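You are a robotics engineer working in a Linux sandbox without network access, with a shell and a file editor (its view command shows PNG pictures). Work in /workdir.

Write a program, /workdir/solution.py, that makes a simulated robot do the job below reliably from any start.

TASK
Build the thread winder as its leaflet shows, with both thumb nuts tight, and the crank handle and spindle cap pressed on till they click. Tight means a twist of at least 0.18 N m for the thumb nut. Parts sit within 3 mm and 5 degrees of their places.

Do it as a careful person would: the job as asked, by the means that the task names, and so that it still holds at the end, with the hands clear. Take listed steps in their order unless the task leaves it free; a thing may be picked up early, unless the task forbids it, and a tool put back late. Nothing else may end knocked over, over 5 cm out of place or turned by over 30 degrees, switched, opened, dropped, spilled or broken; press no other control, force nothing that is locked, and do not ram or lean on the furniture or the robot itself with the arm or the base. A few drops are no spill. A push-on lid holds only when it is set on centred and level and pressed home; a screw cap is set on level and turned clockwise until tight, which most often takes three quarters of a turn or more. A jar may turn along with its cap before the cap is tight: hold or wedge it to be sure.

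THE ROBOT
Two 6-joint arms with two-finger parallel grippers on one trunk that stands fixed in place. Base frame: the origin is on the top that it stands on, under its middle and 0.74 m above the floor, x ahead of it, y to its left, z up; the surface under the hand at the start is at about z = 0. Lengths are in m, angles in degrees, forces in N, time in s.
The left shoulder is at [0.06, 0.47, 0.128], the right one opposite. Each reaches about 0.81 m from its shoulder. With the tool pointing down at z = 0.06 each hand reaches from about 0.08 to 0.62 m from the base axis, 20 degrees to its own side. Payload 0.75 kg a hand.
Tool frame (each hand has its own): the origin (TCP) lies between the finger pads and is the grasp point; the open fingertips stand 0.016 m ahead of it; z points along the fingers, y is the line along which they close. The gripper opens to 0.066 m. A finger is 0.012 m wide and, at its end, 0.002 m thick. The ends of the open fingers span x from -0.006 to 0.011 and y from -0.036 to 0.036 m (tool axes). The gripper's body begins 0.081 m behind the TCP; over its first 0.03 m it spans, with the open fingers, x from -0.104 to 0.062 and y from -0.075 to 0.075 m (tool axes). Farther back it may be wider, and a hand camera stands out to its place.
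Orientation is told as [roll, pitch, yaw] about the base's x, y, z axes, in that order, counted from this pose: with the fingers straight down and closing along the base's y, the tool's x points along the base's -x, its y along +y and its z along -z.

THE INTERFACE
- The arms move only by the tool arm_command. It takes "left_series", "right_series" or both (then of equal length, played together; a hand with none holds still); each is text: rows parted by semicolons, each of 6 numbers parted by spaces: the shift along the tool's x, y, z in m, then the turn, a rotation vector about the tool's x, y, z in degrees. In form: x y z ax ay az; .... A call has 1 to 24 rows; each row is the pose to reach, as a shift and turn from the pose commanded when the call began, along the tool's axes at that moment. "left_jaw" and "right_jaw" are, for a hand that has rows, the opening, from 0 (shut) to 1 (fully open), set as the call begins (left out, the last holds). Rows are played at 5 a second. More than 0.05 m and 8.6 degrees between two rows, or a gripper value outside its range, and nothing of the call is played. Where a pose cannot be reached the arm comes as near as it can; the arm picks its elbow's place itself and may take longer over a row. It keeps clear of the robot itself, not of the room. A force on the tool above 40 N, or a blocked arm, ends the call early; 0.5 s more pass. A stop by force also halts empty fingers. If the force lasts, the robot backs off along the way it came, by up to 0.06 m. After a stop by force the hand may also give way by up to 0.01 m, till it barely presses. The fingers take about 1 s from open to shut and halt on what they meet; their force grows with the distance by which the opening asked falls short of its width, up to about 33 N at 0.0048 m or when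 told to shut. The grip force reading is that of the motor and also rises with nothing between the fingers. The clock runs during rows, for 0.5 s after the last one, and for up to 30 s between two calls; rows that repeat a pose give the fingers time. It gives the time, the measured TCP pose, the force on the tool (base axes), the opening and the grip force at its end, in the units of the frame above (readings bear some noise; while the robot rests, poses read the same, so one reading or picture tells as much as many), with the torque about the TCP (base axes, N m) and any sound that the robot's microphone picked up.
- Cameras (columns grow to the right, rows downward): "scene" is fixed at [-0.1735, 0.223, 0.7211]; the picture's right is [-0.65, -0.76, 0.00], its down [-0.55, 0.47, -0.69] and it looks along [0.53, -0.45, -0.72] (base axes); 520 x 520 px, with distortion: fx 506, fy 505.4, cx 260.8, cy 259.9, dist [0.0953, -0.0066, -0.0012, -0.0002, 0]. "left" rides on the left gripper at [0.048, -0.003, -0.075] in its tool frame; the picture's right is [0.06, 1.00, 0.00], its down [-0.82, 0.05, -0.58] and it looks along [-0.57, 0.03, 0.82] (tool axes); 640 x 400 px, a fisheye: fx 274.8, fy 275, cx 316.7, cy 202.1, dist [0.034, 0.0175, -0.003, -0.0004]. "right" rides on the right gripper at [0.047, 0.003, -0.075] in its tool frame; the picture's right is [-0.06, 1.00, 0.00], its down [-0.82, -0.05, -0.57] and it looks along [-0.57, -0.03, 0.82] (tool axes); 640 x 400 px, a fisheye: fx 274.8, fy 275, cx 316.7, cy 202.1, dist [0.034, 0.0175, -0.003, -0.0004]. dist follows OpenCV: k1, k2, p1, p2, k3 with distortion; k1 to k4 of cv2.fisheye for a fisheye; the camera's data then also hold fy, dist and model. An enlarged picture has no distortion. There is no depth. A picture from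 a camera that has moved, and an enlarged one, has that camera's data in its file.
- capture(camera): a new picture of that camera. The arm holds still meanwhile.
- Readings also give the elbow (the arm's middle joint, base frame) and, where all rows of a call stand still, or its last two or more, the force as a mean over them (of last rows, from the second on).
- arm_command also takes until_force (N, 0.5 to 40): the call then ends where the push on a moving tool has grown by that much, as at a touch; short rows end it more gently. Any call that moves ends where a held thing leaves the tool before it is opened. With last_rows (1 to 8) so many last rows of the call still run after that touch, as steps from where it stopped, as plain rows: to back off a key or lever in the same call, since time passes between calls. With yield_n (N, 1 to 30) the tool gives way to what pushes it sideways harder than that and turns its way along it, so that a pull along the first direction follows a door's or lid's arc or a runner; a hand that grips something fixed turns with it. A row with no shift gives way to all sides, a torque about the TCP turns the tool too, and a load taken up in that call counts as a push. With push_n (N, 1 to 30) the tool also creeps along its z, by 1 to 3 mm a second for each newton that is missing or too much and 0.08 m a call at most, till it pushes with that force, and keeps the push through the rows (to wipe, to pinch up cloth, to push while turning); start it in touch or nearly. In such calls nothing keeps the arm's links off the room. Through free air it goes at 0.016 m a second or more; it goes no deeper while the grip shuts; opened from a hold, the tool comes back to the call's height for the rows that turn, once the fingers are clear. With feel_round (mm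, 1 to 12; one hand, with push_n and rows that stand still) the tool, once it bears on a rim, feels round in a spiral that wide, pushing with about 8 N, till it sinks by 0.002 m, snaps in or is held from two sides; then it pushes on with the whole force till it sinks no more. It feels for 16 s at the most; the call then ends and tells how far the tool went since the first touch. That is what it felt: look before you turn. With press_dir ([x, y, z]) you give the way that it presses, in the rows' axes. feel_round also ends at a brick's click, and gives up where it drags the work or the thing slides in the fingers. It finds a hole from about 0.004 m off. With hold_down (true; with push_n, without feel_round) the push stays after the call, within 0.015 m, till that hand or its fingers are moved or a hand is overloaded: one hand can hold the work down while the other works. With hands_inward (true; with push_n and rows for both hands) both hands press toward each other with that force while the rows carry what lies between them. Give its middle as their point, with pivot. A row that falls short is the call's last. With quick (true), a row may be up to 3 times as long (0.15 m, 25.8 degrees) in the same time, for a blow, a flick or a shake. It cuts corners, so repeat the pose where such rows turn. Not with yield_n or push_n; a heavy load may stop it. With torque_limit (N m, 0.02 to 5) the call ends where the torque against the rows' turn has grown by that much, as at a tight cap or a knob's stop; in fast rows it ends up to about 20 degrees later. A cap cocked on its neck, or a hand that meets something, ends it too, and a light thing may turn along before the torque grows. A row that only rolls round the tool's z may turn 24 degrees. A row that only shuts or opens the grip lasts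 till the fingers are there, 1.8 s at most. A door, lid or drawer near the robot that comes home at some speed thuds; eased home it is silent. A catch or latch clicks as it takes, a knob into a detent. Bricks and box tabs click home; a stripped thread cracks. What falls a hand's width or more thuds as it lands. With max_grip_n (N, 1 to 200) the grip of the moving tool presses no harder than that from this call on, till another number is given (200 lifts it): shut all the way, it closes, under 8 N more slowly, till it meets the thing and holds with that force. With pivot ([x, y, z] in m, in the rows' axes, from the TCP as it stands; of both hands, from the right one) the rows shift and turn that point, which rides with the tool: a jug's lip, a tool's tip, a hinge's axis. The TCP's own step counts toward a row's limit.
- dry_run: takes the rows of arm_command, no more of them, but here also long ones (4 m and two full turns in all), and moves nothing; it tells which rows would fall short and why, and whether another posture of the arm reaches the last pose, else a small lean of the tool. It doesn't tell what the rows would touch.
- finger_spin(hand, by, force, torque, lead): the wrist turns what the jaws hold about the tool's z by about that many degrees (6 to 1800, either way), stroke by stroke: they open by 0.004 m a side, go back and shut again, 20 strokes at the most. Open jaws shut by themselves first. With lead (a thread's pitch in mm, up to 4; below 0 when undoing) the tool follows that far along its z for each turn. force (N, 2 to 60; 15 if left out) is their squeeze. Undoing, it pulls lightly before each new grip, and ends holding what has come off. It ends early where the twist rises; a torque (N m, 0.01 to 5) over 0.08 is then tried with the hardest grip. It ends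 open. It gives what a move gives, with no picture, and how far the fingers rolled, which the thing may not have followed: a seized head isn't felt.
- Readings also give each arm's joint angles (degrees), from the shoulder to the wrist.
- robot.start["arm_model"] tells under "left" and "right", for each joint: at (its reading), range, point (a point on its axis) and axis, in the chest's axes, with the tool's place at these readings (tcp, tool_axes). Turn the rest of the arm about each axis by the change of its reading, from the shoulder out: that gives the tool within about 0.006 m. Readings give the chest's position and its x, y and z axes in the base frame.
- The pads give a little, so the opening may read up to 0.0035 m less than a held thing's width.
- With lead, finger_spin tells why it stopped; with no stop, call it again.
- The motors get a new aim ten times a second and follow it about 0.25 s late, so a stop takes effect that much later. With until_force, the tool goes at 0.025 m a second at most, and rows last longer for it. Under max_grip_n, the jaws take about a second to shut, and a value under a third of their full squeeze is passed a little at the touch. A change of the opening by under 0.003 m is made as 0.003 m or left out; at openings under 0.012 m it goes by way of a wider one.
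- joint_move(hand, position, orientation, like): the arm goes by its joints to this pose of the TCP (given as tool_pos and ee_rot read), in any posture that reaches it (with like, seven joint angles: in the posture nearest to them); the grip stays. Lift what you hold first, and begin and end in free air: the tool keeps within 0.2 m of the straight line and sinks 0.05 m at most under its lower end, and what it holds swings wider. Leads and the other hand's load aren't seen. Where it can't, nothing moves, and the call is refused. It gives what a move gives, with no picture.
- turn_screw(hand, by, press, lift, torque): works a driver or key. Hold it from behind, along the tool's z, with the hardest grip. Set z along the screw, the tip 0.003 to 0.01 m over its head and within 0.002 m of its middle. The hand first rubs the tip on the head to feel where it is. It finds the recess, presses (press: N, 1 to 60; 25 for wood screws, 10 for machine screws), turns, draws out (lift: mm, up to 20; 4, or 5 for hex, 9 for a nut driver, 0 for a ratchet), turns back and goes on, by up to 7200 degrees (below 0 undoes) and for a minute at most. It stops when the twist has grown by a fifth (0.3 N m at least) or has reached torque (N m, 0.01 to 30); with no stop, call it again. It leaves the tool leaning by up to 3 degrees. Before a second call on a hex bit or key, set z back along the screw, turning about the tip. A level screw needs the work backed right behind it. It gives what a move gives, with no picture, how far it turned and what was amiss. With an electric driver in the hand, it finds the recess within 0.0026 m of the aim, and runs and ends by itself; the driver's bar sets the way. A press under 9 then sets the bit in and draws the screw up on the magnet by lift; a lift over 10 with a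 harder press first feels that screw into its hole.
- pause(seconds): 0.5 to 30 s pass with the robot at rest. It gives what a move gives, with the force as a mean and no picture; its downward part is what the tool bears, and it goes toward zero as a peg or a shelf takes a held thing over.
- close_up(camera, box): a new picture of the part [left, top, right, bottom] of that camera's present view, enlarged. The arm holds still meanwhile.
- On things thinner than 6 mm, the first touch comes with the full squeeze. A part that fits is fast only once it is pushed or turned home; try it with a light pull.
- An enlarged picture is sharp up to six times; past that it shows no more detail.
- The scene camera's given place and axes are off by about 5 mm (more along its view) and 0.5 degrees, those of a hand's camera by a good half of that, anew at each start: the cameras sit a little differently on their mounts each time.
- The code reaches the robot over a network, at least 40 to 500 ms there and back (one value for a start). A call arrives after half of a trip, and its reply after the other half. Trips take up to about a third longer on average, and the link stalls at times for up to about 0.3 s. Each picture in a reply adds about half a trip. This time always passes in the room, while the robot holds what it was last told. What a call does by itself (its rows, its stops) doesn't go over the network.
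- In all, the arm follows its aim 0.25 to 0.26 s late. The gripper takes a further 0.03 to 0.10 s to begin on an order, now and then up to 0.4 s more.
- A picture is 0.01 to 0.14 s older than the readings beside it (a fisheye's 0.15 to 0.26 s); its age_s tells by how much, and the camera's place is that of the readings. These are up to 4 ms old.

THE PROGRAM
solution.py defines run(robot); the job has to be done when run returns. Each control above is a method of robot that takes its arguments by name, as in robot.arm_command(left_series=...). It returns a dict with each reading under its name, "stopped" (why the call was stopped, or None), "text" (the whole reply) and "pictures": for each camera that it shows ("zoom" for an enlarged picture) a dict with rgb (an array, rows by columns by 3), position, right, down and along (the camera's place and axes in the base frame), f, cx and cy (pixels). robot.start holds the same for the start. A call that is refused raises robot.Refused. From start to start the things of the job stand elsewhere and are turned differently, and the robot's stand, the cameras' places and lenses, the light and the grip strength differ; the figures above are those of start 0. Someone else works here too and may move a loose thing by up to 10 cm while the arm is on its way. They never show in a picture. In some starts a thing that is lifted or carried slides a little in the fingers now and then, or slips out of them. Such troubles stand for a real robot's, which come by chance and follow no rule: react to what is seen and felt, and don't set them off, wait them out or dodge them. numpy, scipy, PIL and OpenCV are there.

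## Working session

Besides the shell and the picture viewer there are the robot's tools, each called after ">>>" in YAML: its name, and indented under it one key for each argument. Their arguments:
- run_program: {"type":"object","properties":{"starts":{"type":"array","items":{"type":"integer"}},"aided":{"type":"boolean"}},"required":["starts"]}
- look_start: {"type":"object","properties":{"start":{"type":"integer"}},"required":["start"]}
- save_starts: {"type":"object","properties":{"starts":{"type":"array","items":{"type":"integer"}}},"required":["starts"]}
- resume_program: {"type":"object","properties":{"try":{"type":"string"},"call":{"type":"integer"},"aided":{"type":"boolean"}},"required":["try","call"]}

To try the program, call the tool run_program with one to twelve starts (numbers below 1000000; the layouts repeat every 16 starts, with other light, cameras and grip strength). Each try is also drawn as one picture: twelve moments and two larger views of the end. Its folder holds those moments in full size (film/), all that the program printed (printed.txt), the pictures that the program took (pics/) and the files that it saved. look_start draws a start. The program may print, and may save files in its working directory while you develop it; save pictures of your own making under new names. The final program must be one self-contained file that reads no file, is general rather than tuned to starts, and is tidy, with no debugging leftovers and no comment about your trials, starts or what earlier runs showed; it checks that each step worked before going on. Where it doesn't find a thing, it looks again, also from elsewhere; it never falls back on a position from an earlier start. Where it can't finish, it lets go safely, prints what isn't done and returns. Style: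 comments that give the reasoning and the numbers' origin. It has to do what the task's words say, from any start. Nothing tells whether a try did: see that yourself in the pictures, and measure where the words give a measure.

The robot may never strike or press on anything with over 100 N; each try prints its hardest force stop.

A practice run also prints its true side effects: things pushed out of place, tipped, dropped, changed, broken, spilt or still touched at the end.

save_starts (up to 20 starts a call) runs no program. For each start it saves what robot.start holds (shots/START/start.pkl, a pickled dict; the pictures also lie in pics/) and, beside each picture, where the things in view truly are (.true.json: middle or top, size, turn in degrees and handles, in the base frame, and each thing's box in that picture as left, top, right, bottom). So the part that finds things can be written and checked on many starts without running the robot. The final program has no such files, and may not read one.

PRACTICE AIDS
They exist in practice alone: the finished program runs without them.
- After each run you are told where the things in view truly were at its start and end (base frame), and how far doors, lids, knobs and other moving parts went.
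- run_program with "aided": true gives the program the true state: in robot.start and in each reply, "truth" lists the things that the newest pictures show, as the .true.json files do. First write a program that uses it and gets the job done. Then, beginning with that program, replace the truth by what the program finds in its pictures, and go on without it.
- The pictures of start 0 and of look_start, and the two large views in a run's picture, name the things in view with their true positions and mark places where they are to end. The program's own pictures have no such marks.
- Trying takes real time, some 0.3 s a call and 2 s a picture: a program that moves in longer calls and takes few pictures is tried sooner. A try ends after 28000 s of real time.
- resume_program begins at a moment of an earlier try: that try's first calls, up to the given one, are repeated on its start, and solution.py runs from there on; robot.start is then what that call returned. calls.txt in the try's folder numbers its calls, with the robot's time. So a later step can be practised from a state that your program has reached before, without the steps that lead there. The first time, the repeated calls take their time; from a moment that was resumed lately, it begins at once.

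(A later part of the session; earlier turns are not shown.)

```bash
cd /workdir; awk '/DROP/{f=1} f' runs/062_start214/log.txt | grep -v "play\|route\|snap" | grep "DROP\|bridge\|TROUBLE\|missing" | sed 's/\[(.red.*//; s/\[(.leaf.*//' | cut -c1-170 | head -50; grep -h "DROP" runs/062_*/log.txt | cut -c1-200
```

```text
DROP bridge share 0.96 from z 136 [([0.228, -0.164, 0.037], [0.033, 0.041])] call 248
  SLIDE bridge -103.3 true [0.228, -0.164, 0.037] [0.033, 0.041] in travel call 248 gap 0.0
  TROUBLE bridge the bridge slipped out of the fingers call 248
  survey: missing ['bridge'] [('rest', 372.0, -187.0), ('leaflet', 502.0, -217.0), ('spool', 433.0, -447.0), ('core', 313.0, -403.0), ('crank', 183.0, -458.0), ('cap', 25
    candidate bridge 0.62 0.37 n 1224 [ 507.38 -320.04   25.79]
    candidate bridge 0.61 0.50 n 1018 [ 511.9  -290.28   15.51]
    candidate bridge 0.61 0.52 n 1013 [ 513.6  -294.94   13.53]
    candidate bridge 0.57 0.43 n 863 [ 518.44 -214.13   17.16]
    candidate bridge 0.57 0.38 n 1418 [ 512.43 -234.13   25.47]
    candidate bridge 0.56 0.56 n 725 [ 518.57 -184.08   15.98]
    candidate bridge 0.54 0.27 n 1276 [ 230.91 -251.81   24.24]
    candidate bridge 0.51 0.38 n 1041 [ 510.55 -116.77   24.7 ]
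    candidate bridge 0.29 0.26 n 1262 [ 239.07 -328.31   31.28]
    candidate bridge 0.27 0.15 n 1377 [ 254.78 -232.31   30.98]
  TROUBLE bridge the bridge is out of reach or hemmed in call 277
  survey: missing ['bridge'] [('rest', 372.0, -187.0), ('leaflet', 502.0, -217.0), ('spool', 433.0, -447.0), ('core', 313.0, -403.0), ('crank', 183.0, -458.0), ('cap', 25
    candidate bridge 0.62 0.40 n 1207 [ 507.74 -319.16   24.49]
    candidate bridge 0.61 0.56 n 1029 [ 512.09 -289.81   15.41]
    candidate bridge 0.61 0.56 n 986 [ 514.48 -294.82   13.02]
    candidate bridge 0.57 0.42 n 803 [ 518.1  -213.87   17.48]
    candidate bridge 0.56 0.52 n 733 [ 518.9  -185.41   15.94]
    candidate bridge 0.56 0.48 n 1225 [ 510.16 -239.9    19.64]
    candidate bridge 0.54 0.25 n 1266 [ 230.8  -251.8    24.81]
    candidate bridge 0.51 0.53 n 617 [ 516.95 -116.74   18.65]
    candidate bridge 0.29 0.24 n 1212 [ 238.79 -328.54   30.51]
    candidate bridge 0.27 0.24 n 1568 [ 275.83 -246.34   16.3 ]
  TROUBLE bridge the bridge is out of reach or hemmed in call 306
  survey: missing ['bridge'] [('rest', 372.0, -187.0), ('leaflet', 503.0, -217.0), ('spool', 433.0, -447.0), ('core', 313.0, -403.0), ('crank', 182.0, -458.0), ('cap', 25
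    candidate bridge 0.61 0.33 n 1338 [ 506.71 -318.13   27.77]
    candidate bridge 0.61 0.50 n 1086 [ 511.09 -288.89   17.27]
    candidate bridge 0.61 0.52 n 1027 [ 511.93 -295.36   15.71]
    candidate bridge 0.57 0.37 n 1412 [ 510.16 -222.61   26.88]
    candidate bridge 0.56 0.53 n 602 [ 519.78 -183.59   15.4 ]
    candidate bridge 0.54 0.25 n 1320 [ 230.83 -251.74   24.13]
    candidate bridge 0.51 0.44 n 682 [ 512.7  -117.83   22.33]
    candidate bridge 0.29 0.23 n 1233 [ 238.53 -328.42   30.15]
    candidate bridge 0.27 0.22 n 1687 [ 273.53 -248.24   21.64]
    candidate bridge 0.27 0.15 n 1280 [ 255.37 -234.01   33.86]
  TROUBLE bridge the bridge is out of reach or hemmed in call 335
  survey: missing ['bridge'] [('rest', 372.0, -187.0), ('leaflet', 502.0, -217.0), ('spool', 433.0, -447.0), ('core', 312.0, -404.0), ('crank', 182.0, -458.0), ('cap', 25
    candidate bridge 0.61 0.37 n 1220 [ 508.35 -319.07   24.31]
    candidate bridge 0.61 0.62 n 932 [ 515.03 -288.05   12.39]
    candidate bridge 0.61 0.54 n 977 [ 512.81 -295.02   14.57]
    candidate bridge 0.57 0.45 n 1167 [ 508.63 -220.42   22.09]
    candidate bridge 0.56 0.39 n 1380 [ 507.76 -241.03   23.49]
    candidate bridge 0.56 0.37 n 982 [ 514.47 -188.07   21.62]
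    candidate bridge 0.54 0.27 n 1258 [ 230.52 -252.     24.66]
    candidate bridge 0.52 0.42 n 1089 [ 509.85 -116.64   25.62]
    candidate bridge 0.29 0.25 n 1360 [ 237.94 -328.75   31.69]
    candidate bridge 0.27 0.26 n 1430 [ 275.8  -245.76   12.42]
DROP tension disc share 0.24 from z 98 [([0.416, -0.282, 0.005], [0.0, 0.009]), ([0.213, -0.345, 0.021], [0.016, 0.025])] call 864
DROP bridge share 0.29 from z 39 [([0.377, -0.199, 0.014], [0.01, 0.018])] call 267
DROP thumb nut share 0.56 from z 50 [([0.368, -0.086, 0.007], [0.0, 0.013]), ([0.462, -0.188, 0.007], [0.0, 0.013])] call 365
DROP tension disc share 0.13 from z 71 [([0.374, -0.358, 0.005], [0.0, 0.009]), ([0.45, -0.34, 0.005], [0.0, 0.009])] call 1012
DROP thread guide share 0.32 from z 108 [([0.378, -0.298, 0.009], [-0.004, 0.022])] call 1118
DROP bridge share 0.97 from z 130 [([0.308, -0.202, 0.018], [0.0, 0.036])] call 290
DROP thumb nut share 0.49 from z 190 [([0.322, -0.231, 0.007], [0.0, 0.013]), ([0.25, -0.096, 0.047], [0.041, 0.054])] call 585
DROP tension disc share 0.61 from z 118 [([0.288, -0.322, 0.021], [0.016, 0.025]), ([0.191, -0.361, 0.021], [0.016, 0.025])] call 1035
DROP bridge share 0.96 from z 136 [([0.228, -0.164, 0.037], [0.033, 0.041])] call 248
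DROP tension disc share 0.59 from z 109 [([0.299, -0.339, 0.021], [0.016, 0.025]), ([0.463, -0.389, 0.005], [0.0, 0.009])] call 843
DROP thread guide share 0.11 from z 53 [([0.341, -0.45, 0.036], [0.0, 0.073])] call 949
DROP bridge share 0.49 from z 131 [([0.374, -0.19, 0.014], [0.01, 0.018])] call 245
```

```bash
cd /workdir; ls; wc -l src/*; cat src/d_finder.py
```

```text
build.py
dev
mont.py
pics
runs
shots
show.sh
solution.py
src
start0
  118 src/a_geometry.py
  297 src/b_shapes.py
  165 src/c_vision.py
  155 src/d_finder.py
   91 src/e_arm.py
  184 src/f_hand.py
  191 src/g_plan.py
  652 src/h_build.py
   20 src/i_run.py
 1873 total
# ---------------------------------------------------------------- finding things

CELL = 2.0  # of the top view in which colour patches are sought
TABLE = np.dstack(np.meshgrid(np.arange(-20, 640, CELL), np.arange(-720, 260, CELL), indexing="ij"))
# Farther from the right shoulder nothing can be grasped; what lies there belongs to other work.
IN_REACH = np.linalg.norm(TABLE - (60, -470), axis=2) < 745


def wood_tint(tint):
    """Whatever the camera's cast, the wood is the warmest thing that fills a fifth of a picture or more."""
    warmth = tint[..., 0] - tint[..., 1]
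    low, high = np.percentile(warmth, (84, 94))  # the red and yellow parts are warmer still, but small
    rough = np.median(tint[(warmth >= low) & (warmth <= high)], axis=0)
    unlike = (abs(tint - rough) / (0.1, 0.12, 1)).max(2)
    return np.median(tint[unlike < unlike.min() + 1], axis=0)


def colour_mask(view, name):
    """A colour's mask (1 or -1), from the logarithms of red and blue over green, counted from the table's wood.

    So counted, grey things have about (-0.15, 0.2) and yellow ones a sum under -0.3. In full sun, white
    clips in all three channels and yellow in two, at 235 to 255 by the camera; the wood stays redder.
    Under "any" stands the tint.
    """
    if "colours" not in view.cache:
        light = np.log(cv2.GaussianBlur(view.rgb.astype(np.float32), (0, 0), 0.7) + 8)
        tint = np.dstack([light[..., 0] - light[..., 1], light[..., 2] - light[..., 1], light.mean(2)])
        red, blue, bright = np.moveaxis(tint - wood_tint(tint[::2, ::2]), 2, 0)
        grey = (red - blue < -0.22) & (abs(red + blue - 0.05) < 0.15)
        clipped = (view.rgb[..., 1] > 228) & (abs(tint[..., 0]) < 0.045)
        yellow = (red + blue < -0.2) & (red - blue > -0.1) | clipped
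        masks = {"blue": (red < -0.24) & (blue > 0.22), "red": (red > 0.3) & (blue > 0.05),
                 "green": (red < -0.35) & (blue < 0.05), "yellow": yellow,
                 "pale": grey & (bright > -0.15) | (view.rgb.min(2) > 235), "black": grey & (bright < -0.4)}
        view.cache["colours"] = {colour: np.int8(2 * mask - 1) for colour, mask in masks.items()}
        view.cache["colours"]["any"] = np.float16(np.dstack([red, blue, bright / 2]))
    return np.float32(view.cache["colours"][name])


def top_view(views, colour, height):
    """The colour's mask in the plane at that height, from above; 0 where no view shows it."""
    plane, total, weights = np.dstack([TABLE, np.full(TABLE.shape[:2], height)]), 0, 1e-3
    for view in views:
        if "free" not in view.cache:
            coarse = np.dstack(np.meshgrid(*[np.arange(0, n, 4) + 1.5 for n in view.size])).reshape(-1, 2)
            far = apply(view.pose, 150 * unit(np.c_[(coarse - view.centre) / view.focal, np.ones(len(coarse))]))
            free = ~np.any([hidden(far, view.pose[:3, 3], solid, 1.0) for solid in view.fingers], axis=0)
            view.cache["free"] = cv2.resize(free.reshape(view.size[1] // 4, -1).astype(np.float32), tuple(view.size))
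        pixels = view.project(plane)
        # A steep view counts more: less is hidden in it.
        weight = sample(view.cache["free"], pixels) * view.shows(pixels) * unit(view.pose[:3, 3] - plane)[..., 2] ** 6
        total = total + weight[..., None] * np.atleast_3d(sample(colour_mask(view, colour), pixels))
        weights = weights + weight[..., None]
    return total / weights


def patches(kind, views, any_colour=False, floor=0):
    """Poses where the views show a patch like the kind's top face, with another colour round it; best first.

    A patch of any colour scores by how much of the tint's spread lies between its face and its rim;
    the face's middle is then left out, since a bore or a hub has a tint of its own.
    """
    colour, height, length, width = kind.patch
    level = floor + kind.lies
    plane = top_view(views, "any" if any_colour else colour, level + height)
    extent = int((np.hypot(length, width) + 10) / CELL)
    grid = CELL * np.dstack(np.meshgrid(*[np.arange(-extent, extent + 1)] * 2, indexing="ij"))
    yaws = np.arange(0, np.pi, min(0.12, 7 / length)) if length else [0.0]
    if width == 0:  # the leaflet faces the robot, so its foot runs across
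        yaws = np.pi / 2 + np.arange(-0.5, 0.5, 0.025)

    def mean(image, *areas):
        kernel = sum(sign * area / area.sum() for sign, area in areas) / 2
        return np.atleast_3d(cv2.filter2D(image, -1, kernel, borderType=cv2.BORDER_CONSTANT))

    scores = []
    for yaw in yaws:
        along, aside = np.moveaxis(grid @ rot([0, 0, yaw])[:2, :2], 2, 0)
        out = np.maximum(abs(along) - length, abs(aside) - width) if length else np.hypot(along, aside) - width
        face, rim = (out < -0.5) & (out > -0.4 * width if any_colour else True), (out > 2) & (out < 8)
        if width == 0:
            face, rim = [(abs(along) < length) & (abs(aside - middle) < 5) for middle in (-5, 7)]
        step = mean(plane, (1, face), (-1, rim))
        if any_colour:
            variance = mean(plane ** 2, (1, face), (1, rim)) - mean(plane, (1, face), (1, rim)) ** 2
            step = step ** 2 / (variance.sum(2, keepdims=True) + 0.003)
        scores.append(step.sum(2))
    turn, score = np.argmax(scores, axis=0), np.max(scores, axis=0)
    peaks = np.argwhere(IN_REACH & (score > 0.25) & (score == cv2.dilate(score, np.ones((9, 9)))))
    found = [(score[i, j], flat(*TABLE[i, j], level, yaws[turn[i, j]] - (np.pi / 2 if width == 0 else 0)))
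             for i, j in peaks]
    return sorted(found, key=lambda f: -f[0])


def identify(kind, pose, views, others=(), shift=2.5, tilt=0.3):
    """Fits the kind near a patch; the patch tells nothing of a turn, or only of half a turn."""
    long = kind.patch[2] > 0
    if long:
        turns, yaw = [0] if kind.name == "leaflet" else [0, np.pi], 3
    else:
        # The guide's thin eye draws a fit in only from close by.
        count = int(np.ceil(kind.period / (15 if kind.name == "thread guide" else 45) / DEG - 0.01)) or 1
        turns, yaw = np.arange(count) * kind.period / count, kind.period / count / DEG / 2
    doubt = spread(2 * shift if long else shift, tilt, yaw, 0.6 * shift + 0.4 * kind.lies + 0.15 * tilt)
    fits = [locate(kind.shape, pose @ flat(yaw=turn), views, doubt, others, tries=1 + long) for turn in turns]
    return max(fits, key=lambda fit: fit.share)


def any_way_up(kind, spot, views, others):
    """Fits a part that may have tumbled; on its side, the way it points is found before its roll.

    A nut on its head shows all the edges of an upright one and its boss besides, so their number counts too.
    """
    doubt = np.array([1.5, 4, 4, 10 * DEG, DEG, DEG])  # lying so, its x axis points down
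    sides = [locate(kind.shape, kind.tipped(spot, 1, heading * DEG), views, doubt, others, tries=1)
             for heading in range(0, 360, 20)]
    poses = [max(sides, key=lambda fit: fit.share).pose]
    poses += [kind.tipped(spot, quarters, 0) for quarters in range(0, len(kind.falls), 2)]
    fits = [identify(kind, pose, views, others, 3, 1) for pose in poses]
    log("    postures", np.array([fit.share for fit in fits]), [fit.count for fit in fits])  # dev
    return max(fits, key=lambda fit: fit.share ** 2 * fit.count)


def recognise(views, things, misses, fallen, any_colour=False, floor=0):
    """The things, and with them what the views show of each kind that is still missing.

    A fit counts where three views agree on nearly half of its edges. In one or two views many a thing
    passes for a part, so the colour has to help: the patch's score and the share of matching edges sum
    to 1.3 to 1.9 for a part, and seldom to more than 1.2 for what only looks like it.
    The fallen kinds need not be upright. Only they are sought on a floor above the table, where they
    may also lean on something. The misses, where a closer look did not find a part, are passed over.
    """
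    things, (tries, total) = list(things), (24, np.inf) if any_colour else (9, 1.0) if floor else (4, 1.2)
    for kind in fallen if floor else KINDS.values():
        wanted, found = kind.count - sum(thing.kind is kind for thing in things), []
        solids = [solid for thing in things for solid in thing.solids()]
        free = [(score, pose) for score, pose in (patches(kind, views, any_colour, floor) if wanted > 0 else ())
                if not any(hidden(pose[None, :3, 3] + UP, pose[:3, 3] + 300 * UP, solid, 0)[0] for solid in solids)]
        for score, pose in free[:wanted + tries]:
            if kind in fallen and kind.falls:
                fit = any_way_up(kind, pose[:3, 3], views, solids)
            else:
                fit = identify(kind, pose, views, solids, tilt=20 if floor else 0.3)
            log("    candidate", kind.name, "%.2f %.2f n %d" % (score, fit.share, fit.count), fit.pose[:3, 3])  # dev
            taken = any(norm((fit.pose - other)[:2, 3]) < kind.patch[3] for _, other in found)
            missed = any(miss.kind is kind and norm((fit.pose - miss.pose)[:2, 3]) < 10 for miss in misses)
            likely = fit.share > 0.46 and fit.count > 40 and (fit.views >= 3 or score + fit.share > total)
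            if likely and not taken and not missed:
                found.append((fit.share + score * (not any_colour), fit.pose))
            if sum(merit > 1.5 for merit, _ in found) >= wanted:
                break
        things += [Thing(kind, pose) for _, pose in sorted(found, key=lambda f: -f[0])[:wanted]]
    return things
```

```bash
cd /workdir; cat src/h_build.py
```

```text
# ---------------------------------------------------------------- the job

class Place:
    """Where a part goes: on which host, where its underside ends and first meets the pin, and at what turn.

    snug is where it first fits closely; proud is how far it stays over its seat until it is fastened.
    """

    def __init__(self, name, host, xy, seat, entry, yaw=None, snug=None, proud=0.0):
        self.kind, self.host, self.xy, self.seat, self.entry = KINDS[name], host, xy, seat, entry
        self.snug, self.proud = snug or entry, proud
        self.yaw = None if yaw is None else yaw * DEG
        self.thing, self.end = None, self.yaw or 0.0  # the part, once it is on or over its pin, and its turn
        self.sits, self.clicked, self.turned = False, False, 0
        self.highest = proud + 5  # seen from above, a seated part measures up to 3.5 too high


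def on_pin(name, seat, yaw=None, pin=None, proud=0.0):
    x, y, _, tip = PINS[pin or name]
    return Place(name, "base", (x, y), seat, tip, yaw, proud=proud)


def leaflet_steps():
    """The gears' turns put a tooth of the white gear into a gap on either side."""
    return [on_pin("red gear", 17.8, 7.5), on_pin("green gear", 17.8, 15), on_pin("white gear", 17.8, 0),
            on_pin("sleeve", 16, pin="stud A"), on_pin("sleeve", 16, pin="stud B"),
            Place("bridge", "base", (-39.55, 0.35), 33.1, 116.8, 0, snug=58.8),
            on_pin("thumb nut", 40.6, pin="stud A", proud=5.6), on_pin("thumb nut", 40.6, pin="stud B", proud=5.6),
            Place("core", "green gear", (0, 0), 26, 99), Place("crank", "red gear", (0, 0), 41, 52, 0, proud=2.0),
            Place("cap", "green gear", (0, 0), 89.5, 99, proud=2.0),
            on_pin("tension disc", 16), on_pin("tension disc", 25), on_pin("thread guide", 16, 0), on_pin("spool", 16)]


# The tries at a pin, as x, y and the way of a small turn: twice as measured, then 1 mm to each side.
NUDGES = [(0, 0, 0), (0, 0, 0), (1, 0, 1), (-1, 0, -1), (0, 1, 1), (0, -1, -1)]
FINGERS, WIDE = [190, 90, 450, 350], [140, 0, 500, 360]  # parts of the picture: the fingers, and all that is sharp
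# From this height the open fingers leave a strip of table free that is 210 wide; the strips cover the arm's reach.
LOOKOUTS = [(270, -220, 270, 15), (330, -220, 250, -10), (270, -35, 235, 10),
            (270, -420, 270, 15), (280, -560, 270, 10)]
# Turned and shifted, so that the fingers and the tall parts hide other places.
MORE_LOOKOUTS = [(280, -520, 260, 10, -50), (300, -360, 260, 10, 50), (300, -140, 260, 10, -50), (250, -60, 250, 0, 50)]


class Builder:
    def __init__(self, robot):
        self.hand, self.things, self.misses = Hand(robot), [], []
        self.fallen = set()  # the kinds of which a part has slipped out of the fingers
        self.held = None  # the thing in the fingers; with it go its grasp, its pose in the tool and its home
        self.grasp = self.hold = self.home = None

    def named(self, name):
        return [thing for thing in self.things if thing.kind.name == name]

    @property
    def base(self):
        return self.named("base")[0]

    def others(self, thing=None):
        return [other for other in self.things if other is not thing and other is not self.held]

    def seat(self, place, yaw):
        """The part's pose in its place; the yaw counts from the base's x."""
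        host = self.named(place.host)[0].pose
        return host @ flat(*place.xy, place.seat, yaw - yaw_of(inv(self.base.pose) @ host))

    # ---- looking

    def screens(self, thing, views):
        """The solids that may stand between the camera and the thing."""
        points = thing.bulk()[::3, :3]
        return [solid for other in self.things if other is not thing for solid in other.solids()
                if any(hidden(points, view.pose[:3, 3], solid, 6).any() for view in views)]

    def fit(self, thing, views, doubt, least=0.45, guesses=()):
        """The thing's pose. A true fit matches 0.6 to 0.9 of the edges; with less, it is sought more widely."""
        screens, best = self.screens(thing, views), Fit(None)
        for pose, wider in [(thing.pose, 1), (thing.pose, 4)] + [(guess, 2) for guess in guesses]:
            fit = locate(thing.kind.shape, pose, views, doubt * wider, screens, tries=1 + wider)
            if fit.share > best.share + 0.1:
                best = fit
                log("    fit", thing.kind.name, wider, "share %.2f n %d" % (fit.share, fit.count), "moved", vec(inv(thing.pose) @ fit.pose), "sd", np.sqrt(np.diag(inv(fit.information / 8 + np.diag(doubt ** -2)))) / np.repeat([1, DEG], 3))  # dev
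            if best.share > 0.6:
                break
        snap(thing.kind.name, views, [(thing.kind.shape, thing.pose if best.pose is None else best.pose, screens)])  # dev
        if best.share < least:
            self.misses.append(Thing(thing.kind, thing.pose))
            raise Trouble(f"the {thing.kind.name} is not where it should be")
        return best.pose

    def measure(self, thing, views, doubt, least):
        """Fits the thing at any turn; of the turns that look alike, the one nearest to its old turn is kept."""
        kind, before = thing.kind, thing.pose
        if 0 < kind.period < 2 * np.pi:
            thing.pose = identify(kind, before, views, self.screens(thing, views), doubt[0], 0.5).pose
        pose = self.fit(thing, views, doubt, least)
        turn = yaw_of(inv(before) @ pose)
        thing.pose = pose @ flat(yaw=(wrap(turn, kind.period) if kind.period else 0) - turn)

    def shift_base(self, pose):
        change = pose @ inv(self.base.pose)
        for thing in self.things:
            if thing.fitted:
                thing.pose = change @ thing.pose

    def find_base(self, views, shift, tilt):
        """The best fit at the likeliest patches; glare can take the base's colour away."""
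        kind = KINDS["base"]
        found = patches(kind, views)[:2] + patches(kind, views, any_colour=True)[:1]
        fits = [identify(kind, pose, views, (), shift, tilt) for _, pose in found]
        log("  base", np.array([f.share for f in fits]))  # dev
        return max(fits, key=lambda fit: fit.share, default=Fit(None))

    def find_mount(self):
        """The camera sits up to 12 mm off its stated place; the fingers, whose shape is known, tell where."""
        hand, calibration = self.hand, self.hand.calibration
        for lookout in LOOKOUTS:
            hand.swing(posed(*lookout))
            view = hand.look(FINGERS)[0]
            view.pose, view.fingers = calibration.mount, []
            fit = locate(finger_shape(hand.gap), np.eye(4), [view], spread(4.5, 0.7, 0.7), enough=0.9, tries=5)
            log("  fingers", fit.share, vec(fit.pose))  # dev
            if fit.share > 0.82:  # a true fit matches over 0.93 of the edges, a false one under 0.7
                calibration.mount = calibration.finger_mount = inv(fit.pose) @ calibration.mount
                return
        raise Trouble("the hand's camera does not show the fingers")

    def calibrate(self):
        """Finds the base, and calibrates the arm on views of it from all sides."""
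        hand, calibration = self.hand, self.hand.calibration
        self.find_mount()
        for lookout in LOOKOUTS + MORE_LOOKOUTS:
            hand.swing(posed(*lookout))
            views = hand.look(None)
            fit = self.find_base(views, 8, 3)
            if fit.share > 0.63:  # a true fit matches over 0.75, one with the ends swapped under 0.56
                break
        else:
            raise Trouble("the base is nowhere to be seen")
        calibration.add(hand.read, views[0].pose, fit)
        x, y = calibration.base[:2, 3]
        for lookout in ((x - 20, y, 150), (x, y + 50, 150, 0, -90), (x, y - 50, 150, 0, 90), (x, y + 60, 150, 20, -60),
                        (x + 20, y - 200, 270, 15)):
            hand.swing(posed(*lookout))
            views = hand.look(None)
            fit = locate(KINDS["base"].shape, calibration.base, views, spread(6, 2, 2), tries=4)
            log("  calib share %.2f" % fit.share, vec(inv(calibration.base) @ fit.pose))  # dev
            if fit.share > 0.55:
                calibration.add(hand.read, views[0].pose, fit)
        if len(calibration.sightings) < 4:
            raise Trouble("too few views of the base could be used")
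        self.things = [Thing(KINDS["base"], calibration.base, True)]
        log("  offsets", calibration.offsets / DEG, "mount", vec(inv(calibration.finger_mount) @ calibration.mount))  # dev

    def survey(self, thorough=False):
        """Finds the base and all loose things anew.

        What is missing is sought from further lookouts, then on the base's plate, then by its shape alone,
        and last where a closer look has missed it before.
        """
        hand, views = self.hand, []
        for lookouts in [LOOKOUTS + MORE_LOOKOUTS] if thorough else [LOOKOUTS, MORE_LOOKOUTS]:
            for pose in [posed(*lookout) for lookout in lookouts]:
                if hand.reach(pose) is not None:
                    self.travel(pose, 66, 150 * (hand.pose[2, 3] < 200))
                    views += hand.look(WIDE)
            try:
                self.shift_base(self.fit(self.base, views, spread(2, 0.1, 1, 1)))
            except Trouble:
                fit = self.find_base(views, 2.5, 0.3)
                if fit.share > 0.35:
                    self.shift_base(fit.pose)
            known = [thing for thing in self.things if thing.fitted or not thing.kind.count]
            self.things = recognise(views, known, self.misses, self.fallen)
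            missing = [kind.name for kind in KINDS.values() if len(self.named(kind.name)) < kind.count]
            log("  survey: missing", missing, [(t.kind.name, *t.pose[:2, 3].round().tolist()) for t in self.things if not t.fitted])  # dev
            if not missing:
                return
        self.things = recognise(views, self.things, self.misses, self.fallen, floor=16)
        self.things = recognise(views, self.things, self.misses, self.fallen, any_colour=True)
        self.things = recognise(views, self.things, [], self.fallen)

    # ---- moving

    def load(self):
        return [moved(solid, self.hold) for solid in self.held.kind.shape.solids] if self.held else []

    def check_hold(self):
        """Fingers that have lost their part close on nothing."""
        slidelog(self)  # dev
        if self.held and self.hand.gap < self.grasp.grip.width - 5:
            lost, self.held = self.held, None
            self.things.remove(lost)
            self.fallen.add(lost.kind)
            raise Trouble(f"the {lost.kind.name} slipped out of the fingers")

    def travel(self, goal, gap=None, rise=0):
        """Takes the tool to the pose, over whatever is in the way."""
        hand = self.hand
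        joints = hand.reach(goal)
        if joints is None:
            raise Trouble("a pose is out of reach")
        if not hand.aim_known:
            hand.swing(hand.kinematics.forward(hand.aim)[0])
        way = route(hand, Room(hand, self.others(), max(hand.gap, gap or 0), self.load()), joints, rise)
        # The arm trails its aim; a corner that is given twice is not cut.
        arrived = hand.follow([way[0], way[0], way[1], way[1], way[2]], **({"right_jaw": gap / 66} if gap else {}))
        self.check_hold()
        if not arrived:
            raise Trouble("the arm was stopped on its way")

    # ---- taking a part

    def choose(self, thing, place):
        """The grasp, and the part's turn in its place, that leave the most room at both ends.

        A lean costs 1 mm of room for every 4 degrees, so that the tool stands upright where it can.
        """
        kind, others = thing.kind, self.others(thing)
        best = (-70, None, None)
        for grip in kind.grips:
            taking, leaving = Room(self.hand, others, grip.opening), Room(self.hand, others, grip.width + 8)
            turns = np.arange(0, 360, grip.across) * DEG
            ends = turns if place.yaw is None else place.yaw + np.arange(0, 2 * np.pi, kind.period)
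            if place.thing:  # on its pin it is turned no farther than it has to be
                now = yaw_of(inv(self.base.pose) @ thing.pose)
                ends = [min(ends, key=lambda end: abs(wrap(end - now)))]
            for pitch in (0, 8, -8, 15, -15, 22, -22, 30, -30, 38, -38, 45):
                cost, known = 0.25 * abs(pitch) + grip.cost, {}
                if best[0] > 13 - cost:
                    break
                for turn in turns:
                    grasp = Grasp(kind, grip, turn, pitch * DEG)
                    first = grasp.ease(taking, thing.pose, 0)
                    for end in ends if first > max(best[0] + cost - 1, -14) else ():  # -14 is an overlap of 2 mm
                        key = round(wrap(turn + end) / (5 * DEG))
                        if key not in known:
                            known[key] = grasp.ease(leaving, self.seat(place, end), place.entry - place.seat + 14)
                        score = min(first, known[key]) + 0.05 * (first + known[key] - 28) - cost
                        if score > best[0]:
                            best = (score, grasp, end)
                            note = (kind.grips.index(grip), pitch, turn / DEG, end / DEG, first, known[key])  # dev
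        if best[1] is None:
            raise Trouble(f"the {kind.name} is out of reach or hemmed in")
        log("  choose", kind.name, "score %.1f" % best[0], "grip,pitch,turn,end,src,dst", np.array(note), "at", thing.pose[:3, 3])  # dev
        self.note = note  # dev
        return best[1:]

    def approach(self, thing, place):
        """Hovers over the part and measures it; if it lies otherwise than was thought, the grasp is chosen anew."""
        hand, kind = self.hand, thing.kind
        for _ in range(3):
            grasp, end = self.choose(thing, place)
            planned = thing.pose @ grasp.tool
            self.travel(backed(planned, grasp.hover), grasp.grip.opening)
            views = hand.look(hand.box(thing.bulk()[:, :3]))
            leaning = 0.2 * tilt_of(thing.pose) / DEG
            self.measure(thing, views, spread(3, 0.5 + leaning, 3 * bool(kind.period), 2), 0.5)
            change = untwist(inv(planned) @ thing.pose @ grasp.tool)
            if norm(change[:3]) < 7 and norm(change[3:]) < 8 * DEG:
                break
        return grasp, end

    def close_on(self, thing, grasp):
        """Shuts the fingers on the part and gives its pose in the tool; if they are held up, they try a bit higher."""
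        hand, sag = self.hand, self.hand.sag
        for goal in [lifted(thing.pose @ grasp.tool, rise) for rise in (0, 2.5)]:
            hand.line(backed(goal, grasp.hover))
            if hand.settle(goal, [(0, 0, 10)], 1.0, 8) < 3:
                break
            hand.sag = sag  # what held the fingers up was no sag
            hand.line(backed(goal, grasp.hover), learn=False)
        else:
            raise Trouble(f"the fingers do not get at the {thing.kind.name}")
< truncated lines 274-369 >
...iews):
        """The part may have slid along the pads, or swung about them."""
        hand, thing = self.hand, self.held
        thing.pose, pads = hand.pose @ self.hold, hand.pose @ flat(PAD, 0, 10)
        slips = [(swing, slide) for swing in (0, -12, 12, -24, 24, -36, 36) for slide in (0, 4, 8, 12, 16, 20, 24, -4)]
        slips.sort(key=lambda slip: abs(slip[0]) / 2 + abs(slip[1]))
        guesses = [pads @ frame(rot([0, swing * DEG, 0]), (0, 0, slide)) @ inv(pads) @ thing.pose
                   for swing, slide in slips[1:]]
        thing.pose = self.fit(thing, views, spread(1, 1.5, 3 * bool(thing.kind.period), 0.8), 0.45, guesses)
        self.hold = inv(hand.pose) @ thing.pose

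    def has_slid(self):
        """Whether the part has moved in the fingers; if not, the pose that was measured without load stands."""
        hand, before = self.hand, self.hold
        self.held.pose = hand.pose @ before
        self.measure_hold(hand.look(hand.box(self.held.bulk()[:, :3])))
        pads = flat(PAD, 0, 10)
        change = inv(pads) @ self.hold @ inv(before) @ pads
        log("    slid?", self.held.kind.name, vec(change))  # dev
        if norm(change[:3, 3]) > 1.8 or tilt_of(change) > 6 * DEG:
            return True
        self.hold = before
        return False

    def sight(self, place, end, tried):
        """Measures the part in the fingers and its place, from a little beside that."""
        hand, thing, host = self.hand, self.held, self.named(place.host)[0]
        entry = lifted(self.seat(place, end), place.entry - place.seat)
        tried.append(self.vantage(lifted(entry, 14) @ inv(self.hold), host, entry, tried))
        self.travel(tried[-1])
        thing.pose = hand.pose @ self.hold
        views = hand.look(None, hand.box(np.r_[thing.bulk()[:, :3], [entry[:3, 3]]]))
        self.check_hold()
        self.measure_hold(views[1:])
        self.shift_base(self.fit(self.base, views, spread(2, 0.3, 0.7, 1.5)))
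        if host is not self.base:
            host.pose = self.fit(host, views, spread(0.3, 0.7, 2, 0.2), 0.3)
        # A part that has swung in the fingers turns the gripper, perhaps against a tall neighbour.
        seat, room = self.seat(place, end), Room(hand, self.others(), hand.gap)
        planned, now = [room.ease(seat[2, 3] + self.grasp.grip.tips, seat @ tool, entry @ tool)
                        for tool in (self.grasp.tool, inv(self.hold))]
        log("    room now %.1f planned %.1f" % (now, planned))  # dev
        if now < min(planned, 2) - 16:  # on this scale, that is an overlap of 2 mm
            raise Trouble(f"the {thing.kind.name} has shifted too far in the fingers")

    def insert(self, place, end):
        """Lowers the part in short steps; where it is held up, it is lifted a little and tried a bit aside.

        Every move lands about 0.6 mm off and the pins' chamfers catch 1.5 mm, so now and then one misses.
        Each mm that the tool lags behind presses with about 3 N, and from 12 N on the fingers may slide.
        """
        hand, name = self.hand, place.kind.name
        seat, until = self.seat(place, end), place.proud - 2
        points = apply(self.hold, [(-100, 0, 0), (100, 0, 0)] if name == "bridge" else [(0, 0, 0)])
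        turn = {"bridge": 0.4, "white gear": 3}.get(name, 0) * DEG  # 0.7 mm at a stud, 1.3 mm at a tooth
        top = height = place.snug - place.seat
        hand.line(lifted(seat, place.entry - place.seat + 12) @ inv(self.hold))
        self.check_hold()
        for x, y, yaw in NUDGES:
            def goal(level):
                return seat @ flat(x, y, level, yaw * turn) @ inv(self.hold)

            free, height = height >= top - 1, height + 3
            hand.settle(goal(height), points, 0.55, 5 if free else 0, free)
            while True:
                height = max(height - 4.5, until)
                hand.line(goal(height), learn=False)
                self.check_hold()
                now = (inv(seat) @ hand.pose @ self.hold)[:3, 3]
                log("    down %.1f" % height, vec(inv(seat) @ hand.pose @ self.hold))  # dev
                aside = now[2] > top - 1 and np.hypot(*(now[:2] - (x, y))) > 2.2
                lag = now[2] - height if now[2] > until + 4.5 else 0
                if lag > 3 and self.has_slid():
                    return False
                if lag > 3.8 or aside:
                    break
                if height == until:
                    return True
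            height = now[2]
        return False

    def draw_off(self, place):
        self.hand.line(lifted(self.seat(place, place.end), place.entry - place.seat + 12) @ inv(self.hold))
        place.thing = None

    def release(self):
        self.held.pose, self.held = self.hand.pose @ self.hold, None
        self.let_go(self.grasp.grip.width + 10, self.grasp.hover)

    def is_down(self, place, end):
        """Whether the part itself went down, and not only the fingers along it."""
        hand, thing = self.hand, self.held
        thing.pose = hand.pose @ self.hold
        self.measure_hold(hand.look(hand.box(thing.bulk()[:, :3])))
        off = inv(self.seat(place, end)) @ thing.pose
        log("  down", vec(off))  # dev
        return off[2, 3] < place.proud + 4

    def inspect(self, place):
        """Measures the part on its pin from where the hand is; gives how far it is over its seat."""
        thing, kind = place.thing, place.kind
        views = self.hand.look(None, self.hand.box(thing.bulk()[:, :3]))
        self.shift_base(self.fit(self.base, views, spread(2, 0.3, 0.7, 1.5)))
        seat = self.seat(place, yaw_of(inv(self.base.pose) @ thing.pose))
        thing.pose = lifted(seat, (inv(seat) @ thing.pose)[2, 3])
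        self.measure(thing, views[1:], spread(0.7, 1, 3 * bool(kind.period), 3), 0.4)
        log("  placed", kind.name, vec(inv(self.seat(place, place.end)) @ thing.pose))  # dev
        off = (inv(seat) @ thing.pose)[:3, 3]
        if off[2] < -4.5 or np.hypot(*off[:2]) > 6:  # the fit has found something else
            raise Trouble(f"the {kind.name} is not on its pin")
        return off[2]

    def set(self, place):
        """Fetches a part and lets it down into its place; one that sits badly there is taken up again."""
        name = place.kind.name
        loose = [thing for thing in self.named(name) if not thing.fitted]
        if not (place.thing or loose):
            raise Trouble(f"no {name} is to be seen")
        thing = place.thing or min(loose, key=lambda other: other.pose[0, 3])
        if place.kind in self.fallen and place.kind.falls and not place.thing:
            self.stand_up(thing, place)
        grasp, end = self.approach(thing, place)
        if place.thing and self.inspect(place) < place.highest:
            return
        over = (inv(self.seat(place, end)) @ thing.pose)[2, 3]
        lift, place.thing = place.entry - place.seat - over + 12 if place.thing else 20, None
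        self.pick(thing, grasp, lift)
        tried = []
        for _ in range(4):
            self.sight(place, end, tried)
            place.thing, place.end = thing, end
            if self.insert(place, end) and self.is_down(place, end):
                break
            self.draw_off(place)
        else:
            raise Trouble(f"the {name} does not go on")
        self.release()
        thing.fitted = True
        if self.inspect(place) > place.highest:
            raise Trouble(f"the {name} does not sit right")

    def align(self, place):
        """Turns the part on its pin until it points within 2.5 degrees of the way that the leaflet shows."""
        hand, thing = self.hand, place.thing
        for _ in range(4):
            if abs(wrap(yaw_of(inv(self.seat(place, place.yaw)) @ thing.pose), thing.kind.period)) < 2.5 * DEG:
                return
            grasp, end = self.approach(thing, place)
            self.inspect(place)
            hold = self.close_on(thing, grasp)
            hand.settle(self.seat(place, end) @ inv(hold), [(0, 0, 10)], 0.7, 2, False)
            self.let_go(grasp.grip.width + 10, grasp.hover)
            thing.pose = self.seat(place, end)
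            self.inspect(place)
        raise Trouble(f"the {thing.kind.name} does not point the right way")

    # ---- fastening

    def stroke(self, nut):
        """The tool's poses on the nut, in clockwise steps of 6 degrees, through the longest free stroke."""
        hand, grip = self.hand, nut.kind.grips[0]
        room, rolls = Room(hand, self.others(nut), grip.width + 8), []
        for yaw in np.arange(0, 360, 6) * DEG:
            tool = flat(*nut.pose[:3, 3] - 0.5 * UP) @ Grasp(nut.kind, grip, yaw, 0).tool
            joints = hand.reach(tool)
            if joints is not None and room.at(joints, nut.pose[2, 3] + 4) > 3:
                rolls.append((joints[5], tool))
        rolls.sort(key=lambda roll: roll[0])
        runs = np.split(np.arange(len(rolls)), np.flatnonzero(np.diff([roll for roll, _ in rolls]) > 9 * DEG) + 1)
        run = max(runs, key=len)
        log("  stroke runs", [(round(rolls[r[0]][0] / DEG), round(rolls[r[-1]][0] / DEG)) for r in runs if len(r)])  # dev
        if len(run) < 4:
            raise Trouble("there is no room to turn a thumb nut")
        return [rolls[i][1] for i in run[max(len(run) - 20, 0) // 2:][:20]]

    def tighten(self, place):
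        """Turns the nut stroke by stroke, at the end in single steps, until it is as tight as the fingers can make it.

        Seated, it stiffens by about 0.07 N m a step, till the fingers slide over its corners: at 0.25 to
        0.45 N m, by their strength, which the thread bears. So when five readings lie 0.14 over the wrist's
        friction on average, it gets seven more steps, which take the fingers past one more corner.
        """
        hand, nut, wide = self.hand, place.thing, place.kind.grips[0].width + 8
        nut.pose = self.seat(place, 0)
        stroke, twists, pads = self.stroke(nut), [], [(0, 0, 10)]
        self.travel(lifted(stroke[0], 30), wide)
        while len(twists) < 200:
            level = max(place.proud - place.turned / 360, 0)  # the pitch is 1 mm
            start, poses = lifted(stroke[0], level), [lifted(tool, level - 0.3) for tool in stroke[1:]]
            if twists:
                hand.roll([lifted(tool, level) for tool in stroke[-2::-1]], wide)
            if hand.error(start, pads) > 1.5 and hand.settle(start, pads, 0.9, 3) > 4:
                raise Trouble("the fingers do not get round a thumb nut")
            # It needs six turns; whole strokes end well before that.
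            steps = [poses] if place.turned + 6 * len(poses) < 5.3 * 360 else [[pose] for pose in poses]
            for step in steps:
                if not hand.roll(step, 0 if step is steps[0] else None) or abs(hand.gap - wide + 9) > 3:
                    raise Trouble("the fingers lost a thumb nut")
                place.turned += 6 * len(step)
                twists.append(hand.twist)
                log("    twist %d %.2f gap %.1f" % (place.turned, hand.twist, hand.gap), vec(inv(step[-1]) @ hand.pose))  # dev
                rise = twists - np.median(twists)
                if len(rise) > 20 and rise[-12:-7].mean() > 0.14 and rise[-7:].mean() > 0.07:
                    log("  tight", place.turned)  # dev
                    return self.let_go(wide, 45)
        raise Trouble("a thumb nut does not get tight")

    def press_home(self, place, clicks):
        """Presses on the part's top with the shut fingertips, harder and harder, until it clicks.

        The cap takes about 5 N and may have clicked while it was set on; the crank takes 10 to 12 N.
        """
        hand, room = self.hand, Room(self.hand, self.others(), 0)
        top = flat(*apply(self.seat(place, place.end), (0, 0, 15.2)))
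        tools = [top @ posed(0, 0, 0, 0, yaw) @ flat(-5.5, 0, -16) for yaw in range(0, 360, 15)]
        tool = max(tools, key=lambda tool: room.ease(top[2, 3] + 2, tool, lifted(tool, 20)))
        self.travel(lifted(tool, 15), 0.01)
        hand.settle(lifted(tool, 3), [(5.5, 0, 16)], 0.8)
        for force in (0, 6, 10, 14, 18, 22):
            going = hand.press(tool, force)
            log("    press", force, vec(inv(tool) @ hand.pose), hand.reply["right_contact_force"], extra(hand.reply))  # dev
            if force and hand.clicks > clicks or not going:
                break
        hand.press(tool, 0)
        hand.line(lifted(tool, 45), right_jaw=0.6)
        if hand.clicks == clicks:
            raise Trouble(f"the {place.kind.name} does not click")

    # ---- the whole job

    def put_back(self, place):
        """Sets what the fingers hold down where it came from."""
        if place.thing:
            self.draw_off(place)
        self.set_down(self.home)

    def recover(self, place):
        """Gets the hand empty and clear, and takes stock.

        A part that was lost over its pin, or that is not on the table, is sought on the pin.
        """
        hand, kind = self.hand, place.kind
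        if self.held:
            self.put_back(place)
        elif hand.pose[2, 3] < 150:
            self.let_go(hand.gap + 10, 45)
        if place.sits:
            return self.survey()
        stuck, place.thing = place.thing, None
        self.things = self.others(stuck)
        lost = stuck and not stuck.fitted
        if not lost:
            self.survey(True)
        if lost or len(self.named(kind.name)) < kind.count:
            seated = Thing(kind, lifted(self.seat(place, place.end), place.proud), True)
            place.thing = stuck if stuck and not lost else seated
            self.things.append(place.thing)

    def mount(self, place):
        """Does one step of the leaflet; after a trouble it takes stock and goes on from what is done."""
        name, clicks = place.kind.name, self.hand.clicks
        for attempt in range(7):
            try:
                if attempt:
                    self.recover(place)
                self.hand.forget_aim()
                if not place.sits:
                    self.set(place)
                    place.sits = True
                if name == "thumb nut":
                    self.tighten(place)
                    if self.inspect(place) > 4.2:  # screwed down it measures about 1.3, just set on about 7
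                        raise Trouble("a thumb nut is stiff before it is down")
                if name in ("crank", "cap") and not place.clicked:
                    self.press_home(place, clicks)
                    place.clicked = True
                    self.inspect(place)
                if name in ("crank", "thread guide"):
                    self.align(place)
                return
            except (Trouble, self.hand.robot.Refused) as trouble:
                print(f"{name}: {trouble}")
                log("  TROUBLE", place.kind.name, trouble, "call", self.hand.robot.n)  # dev
        raise Trouble(f"the {name} could not be mounted")
```

```bash
cd /workdir; sed -n 272,372p src/h_build.py; cat src/i_run.py
```

```text
        else:
            raise Trouble(f"the fingers do not get at the {thing.kind.name}")
        hand.jaws(0)
        log("  gripped", hand.gap, hand.reply["right_grasp_force"])  # dev
        if abs(hand.gap - grasp.grip.width + 1.2) > 3:  # the pads give by 1.2
            raise Trouble(f"the fingers missed the {thing.kind.name}")
        hold = inv(hand.pose) @ thing.pose
        hold[1, 3] -= apply(hold, (grasp.grip.x, 0, 0))[1]  # the fingers have centred it
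        return hold

    def let_go(self, gap, back):
        """Opens the fingers and draws them back along the tool or, if the arm cannot do that, up and away."""
        hand = self.hand
        hand.jaws(gap)
        if hand.reach(backed(hand.pose, back), hand.joints, DEG / 2) is None:
            self.travel(posed(*LOOKOUTS[0]), rise=150)
        else:
            hand.line(backed(hand.pose, back))

    def pick(self, thing, grasp, lift):
        """Grasps and lifts the part; the sticks under the bridge come to light only now."""
        hand, kind = self.hand, thing.kind
        self.hold = self.close_on(thing, grasp)
        self.held, self.grasp = thing, grasp
        if not thing.fitted:
            self.home = thing.pose
        if kind.name == "bridge" and not thing.fitted and thing.pose[2, 3] > 5 and not self.named("rest"):
            self.things.append(Thing(KINDS["rest"], thing.pose))
        thing.fitted = False
        slidelog(self)  # dev
        away = hand.reach(lifted(hand.pose, lift), hand.joints)
        hand.line(backed(hand.pose, 25) if away is None else lifted(hand.pose, lift))
        self.check_hold()

    def set_down(self, pose, rise=0):
        goal = pose @ inv(self.hold)
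        self.travel(lifted(goal, 20), rise=rise)
        self.hand.settle(lifted(goal, 5), [(0, 0, 10)], 1.5, 2)
        self.hand.line(lifted(goal, -0.5), learn=False)
        self.release()

    def stand_up(self, thing, place):
        """Looks closely at a part that may have tumbled, and tips it up until it stands.

        Between its two leans the wrist swings the fingers 75 mm lower, so the way is a high one.
        """
        hand, kind, sure = self.hand, thing.kind, False
        for _ in range(7):
            grasp = Tipping(hand, thing, self.others(thing)) if thing.quarters else self.choose(thing, place)[0]
            self.travel(backed(thing.pose @ grasp.tool, grasp.hover), grasp.grip.opening, 150)
            views = hand.look(hand.box(thing.bulk()[:, :3]))
            takes, sure = sure and thing.quarters, True
            if not takes:
                spot = apply(thing.pose, kind.falls[0] * UP) - kind.falls[thing.quarters] * UP
                thing.pose = any_way_up(kind, spot, views, self.screens(thing, views)).pose
            thing.pose = self.fit(thing, views, spread(2, 1, 2), 0.5)
            if not thing.quarters:
                return
            if takes:
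                grasp.aim(thing)
                self.pick(thing, grasp, 25)
                self.set_down(grasp.end @ inv(grasp.tool), 150)
        raise Trouble(f"the {kind.name} does not stand up")

    # ---- setting it in its place

    def vantage(self, above, host, entry, tried):
        """A free pose near the one above the place, from which the host's edges fix its entry best.

        The same view would repeat the same error, so poses that were tried come last.
        """
        hand, room = self.hand, Room(self.hand, self.others(), self.hand.gap, self.load())
        start, choices = hand.reach(above), [(9.0, above)]
        if start is None:
            raise Trouble("the place is out of reach")
        axes = rot([0, 0, yaw_of(above @ frame(DOWN))])
        own = finger_shape(hand.gap).solids + self.load()
        around = [solid for thing in self.others(host) if thing.fitted for solid in thing.solids()]
        lever, least = carried(host.pose, entry), min(10, room.at(start) - 1)
        note = None  # dev
        for shift in corners((0, 14, 28, 45), (0, -25, 25), (0, 22, 50)):
            pose = frame(at=axes @ shift) @ above
            joints = hand.reach(pose, start)
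            if joints is None or min(room.at(step) for step in np.linspace(joints, start, 3, False)) < least:
                continue
            hand.lens.pose = pose @ hand.calibration.mount
            screens = [moved(solid, pose) for solid in own] + around
            points, _, normals = outline(hand.lens, host.kind.shape, host.pose, screens)
            moves = sensitivity(hand.lens, host.pose, points, normals)
            doubt = lever @ inv(moves.T @ moves / 12 + np.diag(spread(2, 0.5, 1, 1.5) ** -2)) @ lever.T
            # The readings drift by about 0.4 mm over 100 mm of the way back.
            stale = sum(norm((pose - other)[:3, 3]) < 20 for other in tried)
            choices.append((np.sqrt(doubt[0, 0] + doubt[1, 1]) + 0.004 * norm(shift) + 0.4 * stale, pose))
            if choices[-1][0] == min(c[0] for c in choices): note = shift  # dev
        log("    vantage", len(choices), "cost %.2f" % min(c[0] for c in choices), note)  # dev
        return min(choices, key=lambda choice: choice[0])[1]

    def measure_hold(self, views):
        """The part may have slid along the pads, or swung about them."""
        hand, thing = self.hand, self.held
        thing.pose, pads = hand.pose @ self.hold, hand.pose @ flat(PAD, 0, 10)


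def run(robot):
    builder, places, done = Builder(robot), leaflet_steps(), 0
    try:
        # The right arm reaches everything, so the left one only gets out of its way.
        robot.joint_move(hand="left", position=[0.2, 0.4, 0.28], orientation=[0, 0, 0])
        builder.calibrate()
        builder.survey()
        for place in places:
            builder.mount(place)
            done += 1
    except (Trouble, robot.Refused) as trouble:
        print(f"Stopped: {trouble}. Not done: {', '.join(place.kind.name for place in places[done:])}.")
    try:
        if builder.held:
            builder.put_back(places[done])
        builder.travel(posed(*LOOKOUTS[0]), 66, 150)
    except (Trouble, robot.Refused) as trouble:
        print(f"The hand may not be clear: {trouble}.")
```

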